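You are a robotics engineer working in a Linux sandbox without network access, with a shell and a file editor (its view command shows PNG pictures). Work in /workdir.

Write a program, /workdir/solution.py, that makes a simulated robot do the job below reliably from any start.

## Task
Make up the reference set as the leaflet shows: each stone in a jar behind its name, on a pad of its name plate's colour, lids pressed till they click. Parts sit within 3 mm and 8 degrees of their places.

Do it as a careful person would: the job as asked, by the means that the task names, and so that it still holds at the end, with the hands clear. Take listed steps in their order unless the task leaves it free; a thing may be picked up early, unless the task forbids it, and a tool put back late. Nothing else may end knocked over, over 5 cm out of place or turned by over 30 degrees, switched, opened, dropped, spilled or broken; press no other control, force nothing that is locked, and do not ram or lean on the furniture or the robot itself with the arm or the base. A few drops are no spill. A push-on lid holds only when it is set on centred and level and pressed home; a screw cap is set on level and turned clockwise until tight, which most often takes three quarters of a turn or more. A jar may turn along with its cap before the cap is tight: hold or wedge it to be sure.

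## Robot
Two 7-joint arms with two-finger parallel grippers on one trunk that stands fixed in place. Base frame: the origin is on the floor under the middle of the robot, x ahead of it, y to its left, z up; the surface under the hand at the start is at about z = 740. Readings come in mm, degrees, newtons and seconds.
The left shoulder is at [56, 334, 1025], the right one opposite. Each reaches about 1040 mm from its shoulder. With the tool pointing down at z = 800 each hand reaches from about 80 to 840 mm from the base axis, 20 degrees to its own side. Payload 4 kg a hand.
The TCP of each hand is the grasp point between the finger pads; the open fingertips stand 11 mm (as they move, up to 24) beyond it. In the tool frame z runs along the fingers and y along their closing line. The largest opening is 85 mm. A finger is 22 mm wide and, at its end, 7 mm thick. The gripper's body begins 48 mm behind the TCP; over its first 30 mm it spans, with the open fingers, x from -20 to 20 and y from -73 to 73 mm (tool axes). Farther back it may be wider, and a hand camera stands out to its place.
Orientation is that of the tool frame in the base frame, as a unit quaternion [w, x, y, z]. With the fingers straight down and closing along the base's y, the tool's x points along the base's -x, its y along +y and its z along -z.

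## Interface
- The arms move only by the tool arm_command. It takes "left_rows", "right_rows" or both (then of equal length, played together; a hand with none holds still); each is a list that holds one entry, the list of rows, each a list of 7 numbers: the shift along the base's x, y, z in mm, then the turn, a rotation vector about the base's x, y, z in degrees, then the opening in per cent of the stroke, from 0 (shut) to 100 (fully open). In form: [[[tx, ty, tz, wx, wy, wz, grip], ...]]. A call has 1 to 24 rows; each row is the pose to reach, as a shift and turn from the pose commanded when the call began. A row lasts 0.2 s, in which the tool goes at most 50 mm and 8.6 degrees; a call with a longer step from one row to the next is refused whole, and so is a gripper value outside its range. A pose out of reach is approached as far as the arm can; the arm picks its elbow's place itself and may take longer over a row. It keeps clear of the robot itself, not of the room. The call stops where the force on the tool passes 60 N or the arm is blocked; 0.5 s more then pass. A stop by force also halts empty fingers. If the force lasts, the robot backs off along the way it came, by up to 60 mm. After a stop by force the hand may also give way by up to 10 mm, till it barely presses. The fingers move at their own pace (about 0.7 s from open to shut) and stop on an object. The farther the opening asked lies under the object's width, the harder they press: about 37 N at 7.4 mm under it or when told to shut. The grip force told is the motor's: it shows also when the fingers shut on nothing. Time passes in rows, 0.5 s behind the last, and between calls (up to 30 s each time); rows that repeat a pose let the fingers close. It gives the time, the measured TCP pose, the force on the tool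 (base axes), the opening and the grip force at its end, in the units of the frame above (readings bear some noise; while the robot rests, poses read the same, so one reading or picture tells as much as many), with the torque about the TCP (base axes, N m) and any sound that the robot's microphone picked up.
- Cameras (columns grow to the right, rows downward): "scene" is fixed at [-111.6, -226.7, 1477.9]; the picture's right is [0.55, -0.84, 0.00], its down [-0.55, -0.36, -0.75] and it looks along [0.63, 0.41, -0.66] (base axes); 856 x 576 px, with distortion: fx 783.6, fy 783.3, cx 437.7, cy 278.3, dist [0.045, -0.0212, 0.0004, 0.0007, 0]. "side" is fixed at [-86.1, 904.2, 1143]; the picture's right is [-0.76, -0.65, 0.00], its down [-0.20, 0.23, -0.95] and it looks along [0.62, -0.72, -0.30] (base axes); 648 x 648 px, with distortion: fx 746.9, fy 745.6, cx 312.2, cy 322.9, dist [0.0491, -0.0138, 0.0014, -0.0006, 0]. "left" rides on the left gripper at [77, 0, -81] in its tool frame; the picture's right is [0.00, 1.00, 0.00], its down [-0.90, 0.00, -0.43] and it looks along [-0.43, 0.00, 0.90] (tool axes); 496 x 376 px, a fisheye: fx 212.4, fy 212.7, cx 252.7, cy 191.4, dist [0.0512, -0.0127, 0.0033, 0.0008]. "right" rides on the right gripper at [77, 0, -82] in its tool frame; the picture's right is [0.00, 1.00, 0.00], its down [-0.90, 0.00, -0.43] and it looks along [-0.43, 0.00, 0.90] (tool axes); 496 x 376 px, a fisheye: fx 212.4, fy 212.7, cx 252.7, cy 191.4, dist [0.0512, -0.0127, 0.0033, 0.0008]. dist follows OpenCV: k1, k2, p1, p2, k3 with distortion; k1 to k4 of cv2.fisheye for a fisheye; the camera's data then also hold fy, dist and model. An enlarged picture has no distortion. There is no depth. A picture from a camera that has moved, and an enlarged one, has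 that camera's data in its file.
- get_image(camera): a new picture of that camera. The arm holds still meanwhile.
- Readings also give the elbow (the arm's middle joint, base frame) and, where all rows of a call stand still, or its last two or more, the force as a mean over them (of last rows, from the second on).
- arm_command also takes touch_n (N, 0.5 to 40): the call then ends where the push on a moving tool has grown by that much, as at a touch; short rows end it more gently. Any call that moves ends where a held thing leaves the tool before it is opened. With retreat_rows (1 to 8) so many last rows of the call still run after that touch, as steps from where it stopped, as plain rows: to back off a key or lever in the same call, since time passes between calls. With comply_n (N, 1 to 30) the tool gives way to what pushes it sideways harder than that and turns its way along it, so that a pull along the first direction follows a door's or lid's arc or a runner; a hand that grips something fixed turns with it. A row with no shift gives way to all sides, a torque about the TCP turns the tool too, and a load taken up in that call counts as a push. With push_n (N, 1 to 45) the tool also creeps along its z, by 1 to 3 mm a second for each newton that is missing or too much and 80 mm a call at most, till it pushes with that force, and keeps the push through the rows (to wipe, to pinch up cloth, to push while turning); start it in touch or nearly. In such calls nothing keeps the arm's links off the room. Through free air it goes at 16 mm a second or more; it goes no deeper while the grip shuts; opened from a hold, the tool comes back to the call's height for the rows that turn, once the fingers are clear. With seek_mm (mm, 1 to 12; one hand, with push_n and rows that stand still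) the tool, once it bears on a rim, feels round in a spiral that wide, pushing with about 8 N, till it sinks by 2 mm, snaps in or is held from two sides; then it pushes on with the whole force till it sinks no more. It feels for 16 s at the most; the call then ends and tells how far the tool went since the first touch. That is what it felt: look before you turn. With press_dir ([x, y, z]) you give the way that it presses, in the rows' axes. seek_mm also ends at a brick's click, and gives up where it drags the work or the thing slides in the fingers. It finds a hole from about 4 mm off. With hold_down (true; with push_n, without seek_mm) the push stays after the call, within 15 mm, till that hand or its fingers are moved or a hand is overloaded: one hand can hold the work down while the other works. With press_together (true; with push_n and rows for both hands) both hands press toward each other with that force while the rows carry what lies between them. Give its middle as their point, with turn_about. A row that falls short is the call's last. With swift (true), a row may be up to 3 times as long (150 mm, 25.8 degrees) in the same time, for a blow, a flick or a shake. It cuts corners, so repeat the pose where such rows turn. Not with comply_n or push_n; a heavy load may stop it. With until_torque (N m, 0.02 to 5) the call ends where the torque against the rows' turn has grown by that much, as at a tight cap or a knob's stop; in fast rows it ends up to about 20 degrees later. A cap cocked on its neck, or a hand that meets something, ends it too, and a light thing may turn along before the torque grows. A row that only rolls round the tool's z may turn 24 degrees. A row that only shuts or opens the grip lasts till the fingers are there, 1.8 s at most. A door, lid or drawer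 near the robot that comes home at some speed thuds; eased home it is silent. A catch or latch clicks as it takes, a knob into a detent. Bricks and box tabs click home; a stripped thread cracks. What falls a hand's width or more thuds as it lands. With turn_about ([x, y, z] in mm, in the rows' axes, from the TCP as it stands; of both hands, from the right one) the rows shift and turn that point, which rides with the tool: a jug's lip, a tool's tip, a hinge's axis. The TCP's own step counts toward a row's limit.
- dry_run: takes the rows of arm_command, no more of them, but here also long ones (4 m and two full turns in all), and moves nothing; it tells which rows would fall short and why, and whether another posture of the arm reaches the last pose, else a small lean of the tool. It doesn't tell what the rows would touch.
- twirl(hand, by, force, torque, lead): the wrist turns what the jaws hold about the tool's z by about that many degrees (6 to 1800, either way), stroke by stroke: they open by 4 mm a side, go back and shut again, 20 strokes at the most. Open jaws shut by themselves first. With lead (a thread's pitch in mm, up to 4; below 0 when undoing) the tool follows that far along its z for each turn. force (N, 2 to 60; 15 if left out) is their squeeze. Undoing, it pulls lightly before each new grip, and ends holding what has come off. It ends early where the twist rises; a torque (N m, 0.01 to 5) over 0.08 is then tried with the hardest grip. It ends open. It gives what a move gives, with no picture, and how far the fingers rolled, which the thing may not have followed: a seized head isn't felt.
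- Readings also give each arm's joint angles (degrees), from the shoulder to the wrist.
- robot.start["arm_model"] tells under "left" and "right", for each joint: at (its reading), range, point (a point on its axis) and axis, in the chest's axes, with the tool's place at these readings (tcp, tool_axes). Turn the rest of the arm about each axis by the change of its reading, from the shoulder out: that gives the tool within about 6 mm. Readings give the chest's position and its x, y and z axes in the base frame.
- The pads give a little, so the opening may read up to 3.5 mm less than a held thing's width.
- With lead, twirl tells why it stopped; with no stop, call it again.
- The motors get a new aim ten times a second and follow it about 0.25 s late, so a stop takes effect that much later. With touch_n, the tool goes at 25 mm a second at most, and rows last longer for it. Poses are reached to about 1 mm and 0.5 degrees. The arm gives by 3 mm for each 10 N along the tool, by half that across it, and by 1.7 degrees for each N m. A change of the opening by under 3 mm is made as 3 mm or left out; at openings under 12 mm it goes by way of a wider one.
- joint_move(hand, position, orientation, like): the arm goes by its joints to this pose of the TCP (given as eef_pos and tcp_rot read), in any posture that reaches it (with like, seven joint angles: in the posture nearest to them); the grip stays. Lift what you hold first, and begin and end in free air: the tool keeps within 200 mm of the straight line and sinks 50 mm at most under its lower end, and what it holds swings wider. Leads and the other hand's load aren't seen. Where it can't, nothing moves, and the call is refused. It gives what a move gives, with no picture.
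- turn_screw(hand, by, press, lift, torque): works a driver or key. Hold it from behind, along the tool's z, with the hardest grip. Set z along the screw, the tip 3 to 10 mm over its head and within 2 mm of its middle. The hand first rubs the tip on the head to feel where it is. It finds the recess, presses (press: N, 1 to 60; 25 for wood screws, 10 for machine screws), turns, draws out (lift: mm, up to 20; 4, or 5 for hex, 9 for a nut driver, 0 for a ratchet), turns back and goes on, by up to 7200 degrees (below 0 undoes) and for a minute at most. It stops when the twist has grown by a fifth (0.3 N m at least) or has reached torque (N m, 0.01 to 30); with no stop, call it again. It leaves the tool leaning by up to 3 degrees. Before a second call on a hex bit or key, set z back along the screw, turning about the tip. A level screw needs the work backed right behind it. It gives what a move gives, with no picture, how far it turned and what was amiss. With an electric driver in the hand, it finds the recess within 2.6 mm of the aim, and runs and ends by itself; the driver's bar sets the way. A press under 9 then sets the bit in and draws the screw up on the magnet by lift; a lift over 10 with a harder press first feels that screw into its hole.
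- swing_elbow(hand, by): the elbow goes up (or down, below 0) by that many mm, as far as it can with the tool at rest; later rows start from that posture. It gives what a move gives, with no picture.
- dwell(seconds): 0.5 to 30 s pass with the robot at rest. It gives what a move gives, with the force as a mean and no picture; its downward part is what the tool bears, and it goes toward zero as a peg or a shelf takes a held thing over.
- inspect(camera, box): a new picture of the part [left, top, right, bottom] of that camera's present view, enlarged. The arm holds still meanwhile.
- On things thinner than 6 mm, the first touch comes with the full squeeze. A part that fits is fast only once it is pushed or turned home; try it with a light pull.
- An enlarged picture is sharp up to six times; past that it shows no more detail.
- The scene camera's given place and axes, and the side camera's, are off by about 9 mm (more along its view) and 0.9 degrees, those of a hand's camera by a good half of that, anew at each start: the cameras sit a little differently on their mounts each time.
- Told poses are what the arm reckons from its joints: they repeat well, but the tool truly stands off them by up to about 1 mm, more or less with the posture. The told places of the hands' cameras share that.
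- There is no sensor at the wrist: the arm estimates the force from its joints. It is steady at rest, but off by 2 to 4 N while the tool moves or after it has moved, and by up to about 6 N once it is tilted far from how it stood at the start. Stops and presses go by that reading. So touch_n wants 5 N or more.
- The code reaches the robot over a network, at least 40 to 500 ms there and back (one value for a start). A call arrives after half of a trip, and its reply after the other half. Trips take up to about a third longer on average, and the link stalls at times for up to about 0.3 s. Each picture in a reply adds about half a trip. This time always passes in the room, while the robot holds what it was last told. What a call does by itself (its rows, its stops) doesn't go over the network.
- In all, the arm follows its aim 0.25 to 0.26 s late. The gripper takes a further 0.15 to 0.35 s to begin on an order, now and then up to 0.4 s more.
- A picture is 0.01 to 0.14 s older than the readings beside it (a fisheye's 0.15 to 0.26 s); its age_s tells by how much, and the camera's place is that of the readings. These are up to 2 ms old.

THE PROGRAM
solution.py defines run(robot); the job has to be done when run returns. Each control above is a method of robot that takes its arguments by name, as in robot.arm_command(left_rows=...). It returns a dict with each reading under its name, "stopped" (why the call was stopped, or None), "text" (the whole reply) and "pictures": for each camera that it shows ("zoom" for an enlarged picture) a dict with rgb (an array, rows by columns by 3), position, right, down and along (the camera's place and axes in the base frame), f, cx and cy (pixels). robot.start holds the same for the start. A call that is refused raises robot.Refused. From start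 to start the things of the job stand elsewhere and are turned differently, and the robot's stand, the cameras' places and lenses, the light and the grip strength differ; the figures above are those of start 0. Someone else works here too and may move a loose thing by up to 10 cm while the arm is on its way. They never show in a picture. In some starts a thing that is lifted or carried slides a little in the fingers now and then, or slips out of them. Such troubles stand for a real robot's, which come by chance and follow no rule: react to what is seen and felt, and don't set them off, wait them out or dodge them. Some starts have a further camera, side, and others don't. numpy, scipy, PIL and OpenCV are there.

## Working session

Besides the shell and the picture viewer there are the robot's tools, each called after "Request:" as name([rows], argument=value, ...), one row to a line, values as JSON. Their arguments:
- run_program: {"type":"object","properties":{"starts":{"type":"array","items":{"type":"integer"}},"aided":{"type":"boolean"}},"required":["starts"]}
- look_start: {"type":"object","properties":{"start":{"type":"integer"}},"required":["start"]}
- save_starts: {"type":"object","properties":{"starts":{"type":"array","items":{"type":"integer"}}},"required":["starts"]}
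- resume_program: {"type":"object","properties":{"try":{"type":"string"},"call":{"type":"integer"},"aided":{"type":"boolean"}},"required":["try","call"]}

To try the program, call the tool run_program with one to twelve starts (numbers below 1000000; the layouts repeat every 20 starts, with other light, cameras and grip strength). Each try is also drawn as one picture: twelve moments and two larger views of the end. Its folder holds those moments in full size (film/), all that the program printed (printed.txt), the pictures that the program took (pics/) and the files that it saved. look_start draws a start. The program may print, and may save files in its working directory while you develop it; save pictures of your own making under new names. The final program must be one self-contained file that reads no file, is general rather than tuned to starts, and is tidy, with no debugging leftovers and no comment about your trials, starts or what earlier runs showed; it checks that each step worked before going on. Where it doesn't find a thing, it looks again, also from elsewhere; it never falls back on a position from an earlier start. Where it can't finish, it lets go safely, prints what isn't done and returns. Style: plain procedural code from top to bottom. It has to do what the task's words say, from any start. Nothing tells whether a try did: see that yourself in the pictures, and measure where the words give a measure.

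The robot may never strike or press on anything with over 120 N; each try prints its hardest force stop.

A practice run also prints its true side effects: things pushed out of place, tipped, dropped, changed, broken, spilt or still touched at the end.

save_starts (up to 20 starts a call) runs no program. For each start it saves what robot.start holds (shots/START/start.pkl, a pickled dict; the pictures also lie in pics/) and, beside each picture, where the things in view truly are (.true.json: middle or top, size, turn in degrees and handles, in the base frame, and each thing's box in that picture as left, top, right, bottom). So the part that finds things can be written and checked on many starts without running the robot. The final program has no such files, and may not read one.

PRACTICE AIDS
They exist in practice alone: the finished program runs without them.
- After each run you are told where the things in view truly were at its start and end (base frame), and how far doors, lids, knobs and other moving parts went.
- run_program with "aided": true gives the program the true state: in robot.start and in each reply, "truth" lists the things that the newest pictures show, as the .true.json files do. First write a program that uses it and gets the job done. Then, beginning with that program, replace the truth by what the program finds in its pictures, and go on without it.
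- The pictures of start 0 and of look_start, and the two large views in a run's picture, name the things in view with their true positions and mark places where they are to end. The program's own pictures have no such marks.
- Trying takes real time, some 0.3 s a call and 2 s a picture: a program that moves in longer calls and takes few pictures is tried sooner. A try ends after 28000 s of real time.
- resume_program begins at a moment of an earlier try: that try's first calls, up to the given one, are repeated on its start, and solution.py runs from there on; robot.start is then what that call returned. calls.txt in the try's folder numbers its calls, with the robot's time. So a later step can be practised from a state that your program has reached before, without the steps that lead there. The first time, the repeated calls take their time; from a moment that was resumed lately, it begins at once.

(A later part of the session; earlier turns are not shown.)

```bash
cd /workdir/src; cat p1_head.py p2_motion.py
```

```text
"""Makes up the gemstone reference set in the leaflet's order: jars, pads, stones, lids.

Lengths are in mm and angles in degrees. A pose is [x, y, z, yaw, pitch, roll] of the TCP, with the
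fingers straight down at zero pitch and roll. Heights of parts are counted from the table.
"""
from functools import lru_cache
from itertools import product
from types import SimpleNamespace

import cv2
import numpy as np
from scipy.optimize import least_squares
from scipy.spatial.transform import Rotation

HANDS = ('left', 'right')
SIDE = {'left': 1, 'right': -1}
SHOULDER = {'left': np.array([56., 334.]), 'right': np.array([56., -334.])}
PARKING = {'left': np.array([450., 560.]), 'right': np.array([480., -480.])}
EASY_POSTURE = [-20, 20, -10, 85, 0, 75, 160]
FINGERS_DOWN = Rotation.from_euler('y', 180, degrees=True)
STROKE = 85.
# How far the fingertips stand beyond the TCP, against the opening.
TIP_REACH = ([0, 16, 32, 40, 45, 55, 70, 85], [24.2, 24.3, 23.4, 22.6, 22., 20.2, 16.4, 10.9])
HIGH = 290.
# Beyond the reach of the upright hand, the fingers slant outward by up to this much.
MOST_LEAN = 28
# A hand's camera rides this far behind and above the TCP.
EYE_BEHIND, EYE_ABOVE = 77., 81.
# How far a hand camera is likely to sit off its given place and axes.
MOUNT_PLAY = np.array([4, 4, 8, 0.5, 0.5, 0.5])

# The holder's frame: x runs from JADE to AGATE, y away from the name plates.
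HOLDER_SIZE = (270., 90., 25.)
SLOT_X = (-99., -33., 33., 99.)
POCKET_Y, JAR_TOP = 10., 38.
PLATE_Y, PLATE_SIZE, PLATE_TOP = -29.07, (48., 15.), 25.75
PLATE_SHADE = (1, -1, 1, -1)
HOLDER_TINT = np.array([0.03, 0.15])
LEAFLET_WIDTH, LEAFLET_HEIGHT, LEAFLET_DEPTH, LEAFLET_SLOPE = 420., 265., 215., np.radians(61)

STEPS = (('jar',) * 4,
         ('white pad', 'black pad', 'white pad', 'black pad'),
         ('jade', 'amber', 'lapis', 'agate'),
         ('lid',) * 4)
# These two are of clear plastic, and are easily taken for each other from afar.
CLEAR = {'jar', 'lid'}

# Radius and height of the circular edges that show on each round part.
RINGS = {'jar': ((16.5, 22), (16.5, 5), (20, 5), (20, 16), (22.4, 16), (20, 0)),
         'pad': ((16, 21.5), (12.2, 20.5), (13, 22), (11.5, 18), (16, 0)),
         'lid': ((22.8, 21.5), (20.4, 8.5), (23, 8.5), (20.4, 21.3), (23, 0))}
UPTURNED_RINGS = {'jar': tuple((radius, 22 - height) for radius, height in RINGS['jar']),
                  'pad': ((16, 22), (16, 0)),
                  'lid': tuple((radius, 24 - height) for radius, height in RINGS['lid'])}
# Those of them that tell a part in its slot from what lies under it. A lid stands a little high till it is pressed.
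SEATED_RINGS = {'jar': ((16.5, 5), (22.4, 16)),
                'pad': ((16, 21.5), (12.2, 20.5)),
                'lid': ((22.8, 23), (23, 10), (20.4, 10))}

# The fingers come down `margin` wider than the part, with their tips to `hold` above its underside, and shut
# in stages to `squeezes` under its width. Its underside has to pass the `rim`, is let go at `release`,
# and ends at `seat`. To turn it over, they `pinch` it so far from their middle and their tips, and `swing`
# from one pitch to another.
ROUND_PART = dict(margin=14, pinch=(6, 5), swing=(-40, 50))
HANDLING = {'jar': dict(ROUND_PART, hold=9, squeezes=(8,), rim=25, release=14, seat=16),
            'pad': dict(ROUND_PART, hold=9, squeezes=(1, 4), rim=38, release=30, seat=20),
            'lid': dict(ROUND_PART, hold=7, squeezes=(8,), rim=38, release=31, seat=32),
            'stone': dict(margin=11, pinch=(1, 4), swing=(-40, 63),
                          hold=2, squeezes=(4,), rim=43, release=40, seat=37.5)}


def part_kind(family, length, width, height, tint=(0, 0), shade=0):
    """The tint is the part's log ratios of red and blue to green, its shade the log brightness; both less the table's."""
    return SimpleNamespace(family=family, length=length, width=width, height=height, tint=np.array(tint), shade=shade,
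                           **HANDLING[family])


KINDS = {'jar': part_kind('jar', 45, 45, 22),
         'white pad': part_kind('pad', 32, 32, 22, shade=0.45),
         'black pad': part_kind('pad', 32, 32, 22, shade=-0.9),
         'jade': part_kind('stone', 22, 17, 12, (-0.3, -0.2)),
         'amber': part_kind('stone', 20.8, 18.8, 12.7, (0.43, -0.93)),
         'lapis': part_kind('stone', 20, 20, 11.4, (-0.09, 0.63)),
         'agate': part_kind('stone', 22, 16, 12, (0.76, -0.15)),
         'lid': part_kind('lid', 46, 46, 24)}

# All that the program has found out so far; begin() fills it.
world = SimpleNamespace()


class Setback(Exception):
    """A step didn't go as planned and has to be looked at again."""


# ---------------------------------------------------------------- geometry

def heading(yaw):
    return np.array([np.cos(np.radians(yaw)), np.sin(np.radians(yaw))])


def wrap(angle, period=360):
    return (angle + period / 2) % period - period / 2


def distance(a, b):
    return float(np.hypot(a[0] - b[0], a[1] - b[1]))


def from_frame(points, frame):
    """Takes points from a level frame [x, y, yaw] to the base frame."""
    points = np.array(points, float)
    c, s = heading(frame[2])
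    points[..., :2] = points[..., :2] @ np.array([[c, s], [-s, c]]) + frame[:2]
    return points


def into_frame(points, frame):
    points = np.array(points, float)
    c, s = heading(frame[2])
    points[..., :2] = (points[..., :2] - frame[:2]) @ np.array([[c, -s], [s, c]])
    return points


def slot_place(slot):
    return from_frame([SLOT_X[slot], POCKET_Y], world.holder)


def off_holder(points):
    """How far the points lie outside the holder's outline, seen from above."""
    return (np.abs(into_frame(points, world.holder)[..., :2]) - np.array(HOLDER_SIZE[:2]) / 2).max(-1)


def stack_top(slot):
    """The height of what has been built up in a slot."""
    return max([0] + [KINDS[step[slot]].seat + KINDS[step[slot]].height for step in STEPS[:world.layers[slot]]])


def tip_reach(gap):
    return float(np.interp(gap, *TIP_REACH))


def attitude(pose):
    return Rotation.from_euler('ZYX', pose[3:], degrees=True) * FINGERS_DOWN


def pose_at(hand, place, height, yaw):
    arm = world.arms[hand]
    return np.array([place[0], place[1], arm.table + height, yaw, arm.lean, 0.])


# ---------------------------------------------------------------- moving the arms

def reading(hand, name):
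    return world.readings[f'{hand}_{name}']


def measured_pose(hand, near_yaw):
    w, x, y, z = reading(hand, 'tcp_rot')
    angles = (Rotation.from_quat([x, y, z, w]) * FINGERS_DOWN.inv()).as_euler('ZYX', degrees=True)
    angles[0] = near_yaw + wrap(angles[0] - near_yaw)
    return np.r_[reading(hand, 'eef_pos'), angles]


def command(hand, poses, grips=None, **options):
    """Plays the poses as one call and keeps track of where the arm is aiming afterwards."""
    arm = world.arms[hand]
    back = attitude(arm.aim).inv()
    rows = [np.r_[pose[:3] - arm.aim[:3], (attitude(pose) * back).as_rotvec(degrees=True), grip].tolist()
            for pose, grip in zip(poses, grips or [arm.grip] * len(poses))]
    reply = world.robot.arm_command(**{f'{hand}_rows': [rows]}, **options)
    world.readings.update(reply)
    world.clicked |= 'snap' in reply['text']
    arm.pose = measured_pose(hand, (arm.aim[3] + poses[-1][3]) / 2)
    error = arm.pose - poses[-1]
    arm.aim = poses[-1] + np.where((np.abs(error) > 1.5) | bool(reply['stopped']), error, 0.2 * error)
    return reply


def move(hand, goal, step=40., **options):
    """Goes to the pose in a straight line; returns why it was stopped, or None."""
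    while True:
        start = world.arms[hand].aim
        span = goal - start
        count = int(np.ceil(max(np.linalg.norm(span[:3]) / step, np.linalg.norm(span[3:]) / 8, 1)))
        poses = [start + span * (i + 1) / count for i in range(min(count, 20))]
        reply = command(hand, poses + poses[-1:] * 2, **options)
        if reply['stopped'] or count <= 20:
            return reply['stopped']
        if np.abs(world.arms[hand].pose - poses[-1]).max() > 10:
            return 'out of reach'


def go(hand, goal):
    """A move through free air, which has to arrive."""
    for _ in range(2):
        stopped = move(hand, goal)
        if stopped:
            raise Setback(f'the {hand} hand was stopped: {stopped}')
        if np.abs(world.arms[hand].pose - goal).max() < 1.5:
            return
    if np.abs(world.arms[hand].pose - goal).max() > 10:
        world.arms[hand].cramped = True
        raise Setback(f'the {hand} hand fell short')


def at_height(hand, height):
    goal = world.arms[hand].aim.copy()
    goal[2] = world.arms[hand].table + height
    return goal


def height_of(hand):
    return world.arms[hand].pose[2] - world.arms[hand].table


def lower(hand, goal):
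    """Goes down gently till the goal or a touch that lasts; returns how far short of the goal it ended."""
    arm = world.arms[hand]
    for _ in range(4):
        before = arm.pose[2]
        move(hand, goal, step=3., touch_n=6.)
        if arm.pose[2] - goal[2] < 3 or before - arm.pose[2] < 0.8:
            break
    return arm.pose[2] - goal[2]


def set_gap(hand, gap):
    """Moves the fingers. A soft part may quiver between them and halt them, and then the order is repeated."""
    arm = world.arms[hand]
    arm.grip = float(np.clip(100 * gap / STROKE, 0, 100))
    for _ in range(4):
        if not command(hand, [arm.aim] * 3)['stopped']:
            break
    return reading(hand, 'finger_gap')


def azimuth(hand, place):
    dx, dy = place[:2] - SHOULDER[hand]
    return np.degrees(np.arctan2(dy, dx))


def wrist_yaws(hand, place, yaw, period):
    """All yaws equal to this one, up to the period, that the wrist can take at the place.

    A leaning hand has to keep its fingers pointing away from the shoulder, whatever yaw is asked.
    """
    least, most, period = (155, 205, 10) if world.arms[hand].lean else (15, 265, period)
    return [y for y in wrap(yaw, period) + np.arange(-360, 361, period)
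            if least <= SIDE[hand] * (y - azimuth(hand, place)) <= most]


def easy_yaw(hand, place):
    """The yaw nearest to straight ahead that the wrist can take at the place."""
    return SIDE[hand] * max(0., SIDE[hand] * azimuth(hand, place) + 15)


def reach_at(height, lean=0):
    return np.sqrt(733. ** 2 - (height + 25) ** 2) + 4.5 * lean


def reaches(hand, place, lean=0):
    return distance(place, SHOULDER[hand]) < reach_at(90, lean) and place[0] > 200


def lean_for(hand, place):
    return 0 if reaches(hand, place) else 3 + min(lean for lean in range(MOST_LEAN) if reaches(hand, place, lean))


def pulled_in(hand, place, height, lean=0):
    """The nearest place that the hand reaches with ease at this height: neither at full stretch nor cramped."""
    radius = np.clip(distance(place, SHOULDER[hand]), 170 + 0.8 * height, reach_at(height, lean) - 15)
    return SHOULDER[hand] + radius * heading(azimuth(hand, place))


def hand_points(pose, gap):
    """Points on the outside of the fingers, the gripper, the wrist and the camera."""
    tip, half = tip_reach(gap), gap / 2
    outline = [(tip, half), (tip, half + 7), (tip - 18, half + 9), (tip - 34, half + 16), (-30, 58), (-48, 73)]
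    points = [(x, side * y, z) for z, y in outline for x in (-11, 0, 11) for side in (-1, 1)]
    points += [(x, y, z) for x in (-20, 20) for y in (-73, -35, 0, 35, 73) for z in (-48, -78)]
    points += [(x, y, z) for x in (58, 105) for y in (-20, 20) for z in (-68, -110)]
    points += [(*(radius * heading(a)), z) for a in range(0, 360, 30) for radius, z in ((50, -80), (65, -140))]
    points += [(110, y, -145) for y in (-45, 0, 45)]
    return attitude(pose).apply(points) + pose[:3]


def leaflet_room(points):
    """Least distance of the points, with z counted from the table, from the leaflet and its stand."""
    if world.leaflet is None:
        return np.inf
    back, along, up = into_frame(points, world.leaflet).T
    return np.max([up * np.cos(LEAFLET_SLOPE) - back * np.sin(LEAFLET_SLOPE), back - LEAFLET_DEPTH,
                   np.abs(along) - LEAFLET_WIDTH / 2, up - LEAFLET_HEIGHT], 0).min()


def room(points, apart_from=None):
    """Least distance of the points from all that stands on the table, but for one part or slot."""
    posts = [(part.place, KINDS[part.name].length / 2, KINDS[part.name].height)
             for part in world.parts if part is not apart_from]
    posts += [(slot_place(slot), 23, stack_top(slot)) for slot in range(4) if slot != apart_from]
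    rooms = [np.maximum(np.linalg.norm(points[:, :2] - place, axis=1) - radius, points[:, 2] - top).min()
             for place, radius, top in posts]
    if points[:, 2].min() < HOLDER_SIZE[2] - 1:
        rooms.append(np.maximum(off_holder(points), points[:, 2] - HOLDER_SIZE[2]).min())
    return min(rooms + [leaflet_room(points) - 8])


def yaw_room(hand, place, height, gap, yaw, apart_from):
    """Ranks a yaw by the room that it leaves round the hand, then by how little the wrist has to turn."""
    points = hand_points(np.array([place[0], place[1], height, yaw, 0, 0]), gap)
    return min(room(points, apart_from), 14.) - 0.005 * abs(yaw - world.arms[hand].aim[3])


def travel(hand, goal):
    """Rises, crosses over, round the leaflet if need be, and comes down to the goal."""
    arm = world.arms[hand]
    start, end = arm.aim.copy(), goal.copy()
    start[2] = end[2] = max(start[2], goal[2])
    if start[2] > arm.aim[2] + 3:
        start[:2] = pulled_in(hand, start, start[2] - arm.table, start[4])
        if distance(start, arm.aim) > 1 and height_of(hand) < 85:
            go(hand, at_height(hand, 90))
    if end[2] > goal[2] + 3:
        end[:2] = pulled_in(hand, end, end[2] - arm.table, end[4])

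    def room_on_way(a, b):
        return min(leaflet_room(hand_points(pose - [0, 0, arm.table, 0, 0, 0], STROKE * arm.grip / 100))
                   for pose in np.linspace(a, b, 25))

    way = [start, end]
    if world.leaflet is not None:
        enough = min(20, room_on_way(start, start) - 2, room_on_way(end, end) - 2)
        for back in (50, 100, 150, 200, 250):
            if room_on_way(*way[len(way) // 2 - 1:len(way) // 2 + 1]) > enough:
                break
            shift = np.r_[-back * heading(world.leaflet[2]), 0, 0, 0, 0]
            way = [start, start + shift, end + shift, end]
    for pose in way + [goal]:
        if np.abs(pose - arm.aim).max() > 0.5:
            go(hand, pose)


def wound_up(hand, leeway=(110, 65, 65, 90, 70, 70, np.inf)):
    """Tells if the arm has swung round into a posture from which its joints soon meet their limits."""
    return world.arms[hand].cramped or (np.abs(np.subtract(reading(hand, 'joint angles'), EASY_POSTURE)) > leeway).any()


def park(hand):
    """Takes the hand to its own side of the table, and the arm into an easy posture."""
    arm, pose = world.arms[hand], pose_at(hand, PARKING[hand], HIGH, easy_yaw(hand, PARKING[hand]))
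    try:
        travel(hand, pose)
    except Setback:
        if not wound_up(hand) or height_of(hand) < 150:
            raise
    if wound_up(hand, 30):
        world.readings.update(world.robot.joint_move(hand=hand, position=pose[:3].tolist(),
                                                     orientation=np.roll(attitude(pose).as_quat(), 1).tolist(),
                                                     like=EASY_POSTURE))
        arm.aim, arm.pose, arm.cramped = pose, measured_pose(hand, pose[3]), False


def parked(hand):
    return distance(world.arms[hand].aim, PARKING[hand]) < 10


def take_turn(hand):
    """Gets the other arm out of this one's way, and this one into an easy posture."""
    other = HANDS[1 - HANDS.index(hand)]
    if not parked(other):
        park(other)
    if wound_up(hand):
        park(hand)
```

```bash
cd /workdir/src; cat p3_camera.py p4_parts.py
```

```text
# ---------------------------------------------------------------- the hand cameras

def axes_of(picture):
    u, _, vt = np.linalg.svd([picture['right'], picture['down'], picture['along']])
    return u @ vt


def make_view(hand, picture):
    """Splits a picture into log brightness and two log colour ratios: red and blue against green."""
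    arm, axes = world.arms[hand], axes_of(picture)
    tones = np.log(picture['rgb'].astype(np.float32) + 8)
    return SimpleNamespace(hand=hand, pose=arm.pose.copy(), axes=axes, place=arm.pose[:3] + arm.eye @ axes,
                           focal=picture['f'], middle=np.array([picture['cx'], picture['cy']]),
                           size=np.array(tones.shape[1::-1]), light=blurred(tones.mean(2), 0.8),
                           colour=blurred(tones[..., ::2] - tones[..., 1:2], 1))


def look(hand, centre, radius):
    """An enlarged picture of the space round a point."""
    arm = world.arms[hand]
    lens = arm.lens
    rim = np.array([[*(centre[:2] + radius * heading(a)), arm.table + centre[2] + up]
                    for a in range(0, 360, 20) for up in (-13, 13)])
    rays = attitude(arm.pose).inv().apply(rim - arm.pose[:3]) @ arm.eye_axes.T - arm.eye - arm.mount[:3]
    across = np.hypot(rays[:, 0], rays[:, 1])[:, None] + 1e-9
    angle = np.minimum(np.arctan2(across, rays[:, 2:]), 0.95)
    bent = angle * np.polyval([*lens['dist'][3::-1], 1], angle ** 2)
    pixels = [lens['cx'], lens['cy']] + lens['f'] * bent * rays[:, :2] / across
    size = np.array(lens['rgb'].shape[1::-1])
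    low = np.clip(pixels.min(0), 0, size - 40)
    high = np.clip(pixels.max(0), low + 40, size)
    reply = world.robot.inspect(camera=hand, box=[int(edge) for edge in (*low, *high)])
    return make_view(hand, reply['pictures']['zoom'])


def camera_of(view, mount=None):
    """The camera's true axes and place, with z counted from the table."""
    arm = world.arms[view.hand]
    mount = arm.mount if mount is None else mount
    return (cv2.Rodrigues(np.radians(mount[3:]))[0] @ view.axes,
            view.place + mount[:3] @ view.axes - [0, 0, arm.table])


def project(view, points, mount=None):
    axes, place = camera_of(view, mount)
    rays = (points - place) @ axes.T
    return view.middle + view.focal * rays[..., :2] / np.maximum(rays[..., 2:], 1)


def in_picture(view, pixels):
    return ((pixels > 2) & (pixels < view.size - 3)).all(-1)


def sample(image, pixels):
    """The image's values at an array of pixels with two leading axes."""
    return cv2.remap(image, pixels.astype(np.float32), None, cv2.INTER_LINEAR, borderMode=cv2.BORDER_REPLICATE)


def blurred(image, sigma):
    return cv2.GaussianBlur(image, (0, 0), sigma)


def level_grid(centre, half, step, height):
    """Points of a level square; the first axis runs along x and the second along y."""
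    steps = np.arange(-half, half + step / 2, step)
    x, y = np.meshgrid(centre[0] + steps, centre[1] + steps, indexing='ij')
    return np.dstack([x, y, np.full_like(x, height)])


def clear_of_hand(view, points):
    """Which points are in the picture and short of the direction in which the fingers begin."""
    rays = attitude(view.pose).inv().apply((points - camera_of(view)[1]).reshape(-1, 3)).reshape(points.shape)
    return in_picture(view, project(view, points)) & (-rays[..., 0] < 0.64 * rays[..., 2])


def behind_leaflet(points):
    if world.leaflet is None:
        return np.zeros(points.shape[:-1], bool)
    local = into_frame(points, world.leaflet)
    return (local[..., 0] > 0) & (np.abs(local[..., 1]) < LEAFLET_WIDTH / 2 + local[..., 0])


def greenness(view):
    return -view.colour.mean(2)


def normals_in(view, points, normals, mount=None):
    """Where level edges show, which way they face in the picture, and the pixels per mm across them."""
    pixels = project(view, points, mount)
    along = project(view, points + 0.1 * np.cross([0, 0, 1], normals), mount) - pixels
    across = along[:, ::-1] * [1, -1] / (np.linalg.norm(along, axis=1)[:, None] + 1e-9)
    scale = 10 * ((project(view, points + 0.1 * normals, mount) - pixels) * across).sum(1)
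    return pixels, across * np.sign(scale)[:, None], np.abs(scale)


def steepest_steps(image, pixels, across, window, signs=1):
    """Searches across each edge for the steepest step of its sign; gives its place and its size."""
    offsets = np.outer(window, np.linspace(-1, 1, 41)) * np.ones((len(pixels), 1))
    probes = pixels[:, None] + offsets[..., None] * across[:, None]
    nudge = 0.7 * across[:, None]
    slope = (sample(image, probes + nudge) - sample(image, probes - nudge)) * np.reshape(signs, (-1, 1))
    best = slope.argmax(1)[:, None]
    size = np.take_along_axis(slope, best, 1)
    weight = np.clip(slope - size / 2, 0, None) * (np.abs(offsets - np.take_along_axis(offsets, best, 1)) < 2)
    offset = (weight * offsets).sum(1) / (weight.sum(1) + 1e-9)
    return pixels + offset[:, None] * across, (size * (best > 0) * (best < 40))[:, 0]


# ---------------------------------------------------------------- finding the holder

def rectangle(centre, size, height):
    """Points along a level rectangle's sides, and their outward normals."""
    points, normals = [], []
    for axis in (0, 1):
        for side in (-1, 1):
            for along in np.arange(2 - size[1 - axis] / 2, size[1 - axis] / 2 - 1.9, (1., 2.)[axis]):
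                offset, normal = np.zeros(3), np.zeros(3)
                offset[axis], offset[1 - axis], normal[axis] = side * size[axis] / 2, along, side
                points.append(offset + [*centre, height])
                normals.append(normal)
    return np.array(points), np.array(normals)


@lru_cache(None)
def holder_edges():
    """The edges of the four plates (groups 0 to 3) and of the top face (group 4), in the holder's frame."""
    shapes = [rectangle((x, PLATE_Y), PLATE_SIZE, PLATE_TOP) for x in SLOT_X]
    shapes.append(rectangle((0, 0), HOLDER_SIZE[:2], HOLDER_SIZE[2]))
    groups = np.concatenate([np.full(len(points), k) for k, (points, _) in enumerate(shapes)])
    return np.vstack([s[0] for s in shapes]), np.vstack([s[1] for s in shapes]), groups


def match_holder(view, holder, mount, window):
    """Pairs points on the holder's edges with steps in the picture, within the window in mm."""
    model, normals, groups = holder_edges()
    points, normals = from_frame(model, holder), from_frame(normals, [0, 0, holder[2]])
    pixels, across, scale = normals_in(view, points, normals, mount)
    window = np.clip(window * scale, 2.5, 40)
    signs = np.array([-shade for shade in PLATE_SHADE] + [1])[groups]
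    on_plate, plate_step = steepest_steps(view.light, pixels, across, window, signs)
    on_rim, rim_step = steepest_steps(greenness(view), pixels, across, window, signs)
    far_side = ((camera_of(view)[1] - points) * normals).sum(1) < 0
    good = np.where(groups < 4, plate_step > 0.07, (rim_step > 0.025) & far_side) & in_picture(view, pixels)
    return SimpleNamespace(view=view, model=model[good], groups=groups[good],
                           found=np.where((groups < 4)[:, None], on_plate, on_rim)[good],
                           across=(across / np.maximum(scale, 0.3)[:, None])[good])


def misfit(match, holder, mount):
    """How far the matched steps lie from the holder's edges, in mm."""
    return ((project(match.view, from_frame(match.model, holder), mount) - match.found) * match.across).sum(1)


def plates_matched(match, holder, mount, tolerance):
    close = np.abs(misfit(match, holder, mount)) < tolerance
    ends = np.abs(np.abs(match.model[:, 1] - PLATE_Y) - PLATE_SIZE[1] / 2) > 0.1
    return sum((close & (match.groups == k) & ends).sum() >= 8 and (close & (match.groups == k) & ~ends).sum() >= 20
               for k in range(4))


def solve_holder(matches, holder, mount, spread):
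    """The holder's frame that suits the matches best; an uncalibrated camera may shift on its mount too."""
    def errors(holder, mount):
        return np.concatenate([np.where(m.groups < 4, 1., 0.5) * misfit(m, holder, mount) for m in matches])

    if world.arms[matches[0].view.hand].calibrated:
        return least_squares(errors, holder, args=(mount,), loss='cauchy', f_scale=spread).x, mount
    best = least_squares(lambda x: np.r_[errors(x[:3], x[3:]), 0.3 * spread * x[3:] / MOUNT_PLAY],
                         np.r_[holder, mount], loss='cauchy', f_scale=spread).x
    return best[:3], best[3:]


def fit_holder(view, holder, mount, windows):
    """Refines the holder's frame in one picture, and counts the plates that bear it out."""
    for window in windows:
        match = match_holder(view, holder, mount, window)
        if len(match.model) < 40:
            return SimpleNamespace(holder=holder, match=match, plates=0)
        holder, mount = solve_holder([match], holder, mount, window / 4)
    return SimpleNamespace(holder=holder, match=match, plates=plates_matched(match, holder, mount, 0.6))


@lru_cache(None)
def holder_stencil(yaw):
    """What plates and outline look like from above, at 2 mm a cell."""
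    x, y, _ = into_frame(level_grid((0, 0), 150, 2, 0), [0, 0, yaw]).transpose(2, 0, 1)
    plates = np.zeros_like(x)
    for middle, shade in zip(SLOT_X, PLATE_SHADE):
        outside = np.maximum(np.abs(x - middle) - PLATE_SIZE[0] / 2, np.abs(y - PLATE_Y) - PLATE_SIZE[1] / 2)
        plates += shade * (2. * (outside < 0) - (outside < 5))
    outside = np.maximum(np.abs(x) - HOLDER_SIZE[0] / 2, np.abs(y) - HOLDER_SIZE[1] / 2)
    return np.dstack([plates, 0.3 * np.sign(outside) * (np.abs(outside) < 7)]).astype(np.float32)


def search_holder(view, around, reach, yaws):
    """Looks for the holder within reach of a place and at these yaws; answers like fit_holder."""
    arm = world.arms[view.hand]
    grid = level_grid(around, 150 + reach, 2, HOLDER_SIZE[2])
    seen = (clear_of_hand(view, grid) & ~behind_leaflet(grid)).astype(np.float32)
    images = view.light, 4 * greenness(view)
    fits = []
    for rise in (0,) if arm.calibrated else (0, -11, 11, -22, 22):
        mount = arm.mount + [0, 0, rise, 0, 0, 0]
        layers = [sample(image, project(view, grid, mount)) for image in images]
        features = np.dstack([seen * np.clip(layer - blurred(seen * layer, 6) / (blurred(seen, 6) + 1e-6), -0.3, 0.3)
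                              for layer in layers])
        guesses = []
        for yaw in yaws:
            scores = cv2.matchTemplate(features, holder_stencil(round(yaw)), cv2.TM_CCORR)
            i, j = np.unravel_index(scores.argmax(), scores.shape)
            guesses.append((scores[i, j], *grid[i + 75, j + 75, :2], yaw))
        fits.append(fit_holder(view, np.array(max(guesses)[1:]), mount, (5, 4, 2.5, 1.5, 1)))
        if fits[-1].plates == 4:
            break
    return max(fits, key=lambda fit: fit.plates)


def fit_mount(hand, views):
    """Finds how the camera really sits on the hand from pictures of the holder; tells if they all agree."""
    arm = world.arms[hand]
    fits = [search_holder(view, world.holder, 30, world.holder[2:]) for view in views]
    fits = [fit for fit in fits if fit.plates >= 3]
    if len(fits) < 3:
        return False
    holder, mount, matches = fits[0].holder, arm.mount, [fit.match for fit in fits]
    for spread in (5, 1, 0.3):
        holder, mount = solve_holder(matches, holder, mount, spread)
    for window in (3, 1.5, 1.2):
        matches = [match_holder(view, holder, mount, window) for view in views]
        holder, mount = solve_holder(matches, holder, mount, window / 3)
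    if sum(plates_matched(match, holder, mount, 1.) >= 2 for match in matches) < len(views) - 1:
        return False
    world.holder, arm.mount, arm.calibrated = holder, mount, True
    return True


# ---------------------------------------------------------------- measuring round parts

@lru_cache(None)
def ring_stencil(radius, step):
    """The doubled angle of the outward direction, on a thin ring."""
    x, y, _ = level_grid((0, 0), 27, step, 0).transpose(2, 0, 1)
    thin, wide = (np.exp(-((np.hypot(x, y) - radius) / width) ** 2) for width in (step, 5 * step))
    turn = (thin / thin.sum() - 0.6 * wide / wide.sum()) * np.exp(2j * np.arctan2(y, x))
    return np.dstack([turn.real, turn.imag]).astype(np.float32)


def edge_turns(view, grid):
    """The doubled angle of the brightness slope over a level grid; faint and strong edges count alike."""
    pixels = project(view, grid)
    along_x, along_y = np.gradient(blurred(sample(view.light, pixels), 0.8))
    slope = along_x + 1j * along_y
    power = np.abs(slope) ** 2
    turn = in_picture(view, pixels) * 2 * slope ** 2 / (power + 2 * blurred(power, 3) + 2 * np.median(power) + 1e-9)
    return np.dstack([turn.real, turn.imag]).astype(np.float32)


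def fit_rings(view, rings, centre, base, reach, step):
    """The place within reach where the picture's edges follow the rings best, and how well, from 0 to 1."""
    votes = sum(cv2.matchTemplate(edge_turns(view, level_grid(centre, 27 + reach, step, base + height)),
                                  ring_stencil(radius, step), cv2.TM_CCORR) for radius, height in rings) / len(rings)
    peak = np.array(np.unravel_index(votes.argmax(), votes.shape))
    cells = np.indices(votes.shape).transpose(1, 2, 0)
    weight = np.clip(votes - votes.max() + 0.05, 0, None) * (np.abs(cells - peak).max(2) < 3)
    return centre[:2] - reach + step * np.tensordot(weight, cells, 2) / weight.sum(), votes.max()


# ---------------------------------------------------------------- measuring stones

def tint_of(view):
    return view.colour - world.arms[view.hand].table_colour


def likeness(tint, kind):
    """One where the tint is the stone's own, and zero or less where it is the table's or another stone's."""
    along = tint @ kind.tint / (kind.tint @ kind.tint)
    return along - np.abs(tint @ (kind.tint[::-1] * [1, -1])) / (kind.tint @ kind.tint)


def stone_surface(kind):
    """Points on a cabochon: an oval wall with a rounded foot, and a dome above it."""
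    rises = np.radians(np.arange(0, 71, 10))
    levels = [(0.87, 0), (1, 0.19), *zip(np.cos(rises) ** 0.8, 0.5 + 0.62 * np.sin(rises) ** 0.8)]
    oval = heading(np.arange(0, 360, 3)).T * [kind.length / 2, kind.width / 2]
    return np.vstack([np.c_[scale * oval, np.full(len(oval), level * kind.height)] for scale, level in levels])


def fit_stone(view, kind, centre, base):
    """A stone's level frame [x, y, yaw] and the misfit of its outline in mm; None if it isn't there."""
    like = likeness(tint_of(view), kind).astype(np.float32)
    middle = project(view, np.r_[centre[:2], base + kind.height / 2])
    scale = view.focal / ((np.r_[centre[:2], base] - camera_of(view)[1]) @ view.axes[2])
    patches, _ = cv2.findContours((like > 0.35).astype(np.uint8), cv2.RETR_EXTERNAL, cv2.CHAIN_APPROX_NONE)
    patches = [patch[:, 0] for patch in patches if cv2.contourArea(patch) > 100 * scale ** 2]
    if not patches:
        return None, np.inf
    ways, surface = heading(np.arange(0, 360, 4)), stone_surface(kind) + [0, 0, base]
    extent = (min(patches, key=lambda patch: distance(patch.mean(0), middle)) @ ways).max(0)

    def errors(x):
        return ((project(view, from_frame(surface, x[:3])) @ ways).max(0) - extent) / scale + x[3]

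    fit = min((least_squares(errors, [*centre[:2], yaw, 0], x_scale=[1, 1, 20, 1]) for yaw in (0, 60, 120)),
              key=lambda fit: fit.cost)
    for window in (1., 0.6):
        pixels = project(view, from_frame(surface, fit.x[:3]))
        edge, _ = steepest_steps(-like * np.exp(view.light), pixels[(pixels @ ways).argmax(0)], ways.T, window * scale)
        extent = (edge * ways.T).sum(1)
        fit = least_squares(errors, fit.x, x_scale=[1, 1, 20, 1], loss='cauchy', f_scale=0.06)
    return fit.x[:3], np.abs(fit.fun).mean() + abs(fit.x[3]) / 3


# ---------------------------------------------------------------- finding the loose parts and the leaflet

@lru_cache(None)
def sector_stencils(radius):
    """For each of eight sectors: the mean just inside a circle less the mean just outside, at 2 mm a cell."""
    x, y, _ = level_grid((0, 0), 34, 2, 0).transpose(2, 0, 1)
    out, sector = np.hypot(x, y) - radius, np.floor(np.arctan2(y, x) / (np.pi / 4) + 0.5) % 8
    inside, outside = (out > -12) & (out < -1), (out > 3) & (out < 10)
    return [((inside & (sector == k)) / (inside & (sector == k)).sum()
             - (outside & (sector == k)) / (outside & (sector == k)).sum()).astype(np.float32) for k in range(8)]


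def disc_scores(image, radius):
    """How much higher the image is inside a circle than round it, nearly all the way round."""
    return np.sort([cv2.filter2D(image.astype(np.float32), -1, stencil) for stencil in sector_stencils(radius)], 0)[1:4].mean(0)


def peaks(scores, least):
    return np.argwhere((scores >= cv2.dilate(scores, np.ones((15, 15)))) & (scores > least))


def plain_view(view, points):
    """Which places on the table this picture shows well: steeply from above, and not behind something big."""
    eye = camera_of(view)[1]
    plain = (off_holder(points) > 5) & (np.linalg.norm(points[..., :2] - eye[:2], axis=-1) < 0.62 * eye[2])
    for way in range(0, 360, 90):
        plain &= clear_of_hand(view, points + [*(26 * heading(way)), 0])
    return plain & ~behind_leaflet(points)


def shows_holder(view, points):
    """Which points are on a line of sight that meets the holder."""
    eye = camera_of(view)[1]
    return np.any([off_holder(eye + (points - eye) * (eye[2] - height) / (eye[2] - points[..., 2:])) < 3
                   for height in (0, HOLDER_SIZE[2])], 0)


def new_part(name, place, doubts=0):
    return SimpleNamespace(name=name, place=np.array(place[:2]), yaw=0., checked=False, doubts=doubts)


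def find_parts(view):
    """The loose parts that a picture of a stretch of table shows well."""
    grid = level_grid(camera_of(view)[1], 270, 2, 10)
    pixels, plain = project(view, grid), plain_view(view, grid)
    tint, light = sample(blurred(tint_of(view), 1), pixels), sample(blurred(view.light, 1), pixels)
    found = []
    for stone in STEPS[2]:
        scores = disc_scores(np.clip(likeness(tint, KINDS[stone]), 0, 1), 9)
        found += [new_part(stone, grid[i, j]) for i, j in peaks(scores, 0.5)]
    bare = ~shows_holder(view, grid)
    grey = bare * np.clip(tint.min(2) + tint.mean(2), -0.04, 0.07) / 2
    blobs = disc_scores(grey, 22.5)
    for i, j in peaks(blobs, 0.004):
        if not plain[i, j] or any(distance(part.place, grid[i, j]) < 22 for part in found):
            continue
        away = np.linalg.norm(grid - grid[i, j], axis=2)
        around = (away > 27) & (away < 35) & bare
        if np.median(np.abs(tint[around]).max(1)) > 0.06:
            continue
        shade = np.median(light[away < 10]) - np.median(light[around])
        red, blue = np.median(tint[away < 10], 0)
        if shade < -0.55 or red - blue > 0.04:
            scores = disc_scores(-light if shade < -0.55 else tint[..., 0], 16) * (away < 14)
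            found.append(new_part('black pad' if shade < -0.55 else 'white pad', grid[scores == scores.max()][0]))
            continue
        (jar, as_jar), (lid, as_lid) = (fit_rings(view, RINGS[name], grid[i, j], 0, 8, 0.8) for name in ('jar', 'lid'))
        haze = min(np.percentile(tint[away < 17].mean(1), 25), 0.045)
        jars_in = min(world.layers) > 0
        if max(as_jar, as_lid) > 0.15:
            is_lid = jars_in or 'jar' not in world.missing and as_lid - as_jar + 3 * haze > 0.135
            found.append(new_part('lid', lid) if is_lid else new_part('jar', jar))
        elif ('lid' if jars_in else 'jar') in world.missing and blobs[i, j] > 0.008:
            found.append(new_part('lid' if jars_in else 'jar', grid[i, j]))
    for pad in world.missing & set(STEPS[1]):
        for i, j in peaks(stray_scores(view, KINDS[pad], grid), 0.6):
            if all(distance(part.place, grid[i, j]) > 18 for part in found):
                found.append(new_part(pad, grid[i, j], doubts=1))
    return [part for part in found if plain_view(view, np.r_[part.place, 10])]


def stray_scores(view, kind, grid):
    """How much each point of a level grid looks like the middle of such a part, however it lies: about 0 to 1."""
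    if kind.family == 'stone':
        tint = sample(blurred(tint_of(view), 1), project(view, grid))
        return disc_scores(np.clip(likeness(tint, kind), 0, 1), 9)
    if kind.family == 'pad':
        return disc_scores(sample(blurred(view.light, 1), project(view, grid + [0, 0, 5])) / kind.shade, 16)
    turns = edge_turns(view, grid + [0, 0, 8]) + edge_turns(view, grid - [0, 0, 8])
    return 1.75 * sum(cv2.filter2D(turns[..., k], -1, ring_stencil(22, 2)[..., k]) for k in (0, 1))


def find_stray(views, name, slot, least):
    """The middle of such a part that lies on the holder other than in a slot where it belongs; None if there is none."""
    kind, grid = KINDS[name], level_grid(world.holder, 180, 2, 0)
    wanted = off_holder(grid) < 5
    for other in range(4):
        if name in CLEAR or name == STEPS[1][other] and other != slot:
            wanted &= np.linalg.norm(grid[..., :2] - slot_place(other), axis=2) > 19
    points = np.array([grid + [0, 0, height] for height in range(28, 53, 3)])
    scores = wanted * np.array([np.mean([stray_scores(view, kind, level) for view in views], 0) for level in points])
    return points[scores == scores.max()][0] if scores.max() > least else None


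def map_table(views):
    """A grid on the table's plane, and where on it the pictures show bare table, paper and the holder's tint."""
    grid = level_grid((600, 100), 700, 4, 0)
    table, paper, holder = np.zeros((3, *grid.shape[:2]), bool)
    for view in views:
        pixels, seen = project(view, grid), clear_of_hand(view, grid)
        tint, light = sample(blurred(tint_of(view), 1.5), pixels), sample(view.light, pixels)
        red, blue = tint.transpose(2, 0, 1)
        table |= seen & (np.abs(tint).max(2) < 0.04)
        paper |= seen & (red > 0.07) & (red - blue > 0.03) & (light > np.median(light[seen]) - 0.5)
        holder |= seen & (np.abs(tint - HOLDER_TINT).max(2) < 0.05) & (blue - red > 0.07)
    return SimpleNamespace(grid=grid, table=table, paper=paper & ~table, holder=holder & ~table)


def find_leaflet(chart):
    """The leaflet's frame: the middle of its foot, and the way it leans back. None if it isn't seen whole."""
    _, labels, stats, _ = cv2.connectedComponentsWithStats(chart.paper.astype(np.uint8))
    for label in 1 + np.flatnonzero(stats[1:, cv2.CC_STAT_AREA] > 300):
        feet = []
        for yaw in np.arange(-60, 60, 0.5):
            back, along, _ = into_frame(chart.grid[labels == label], [0, 0, yaw]).T
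            front = np.percentile(back, 0.3)
            foot = along[back < front + 12]
            feet.append((len(foot), np.ptp(foot), *from_frame([front, foot.min() + np.ptp(foot) / 2], [0, 0, yaw]), yaw))
        _, width, *frame = max(feet)
        back, along, _ = into_frame(chart.grid, frame).transpose(2, 0, 1)
        before = (np.abs(back + 20) < 10) & (np.abs(along) < width / 2)
        if abs(width - LEAFLET_WIDTH) < 45 and chart.table[before].mean() > 0.5:
            return np.array(frame)
    return None
```

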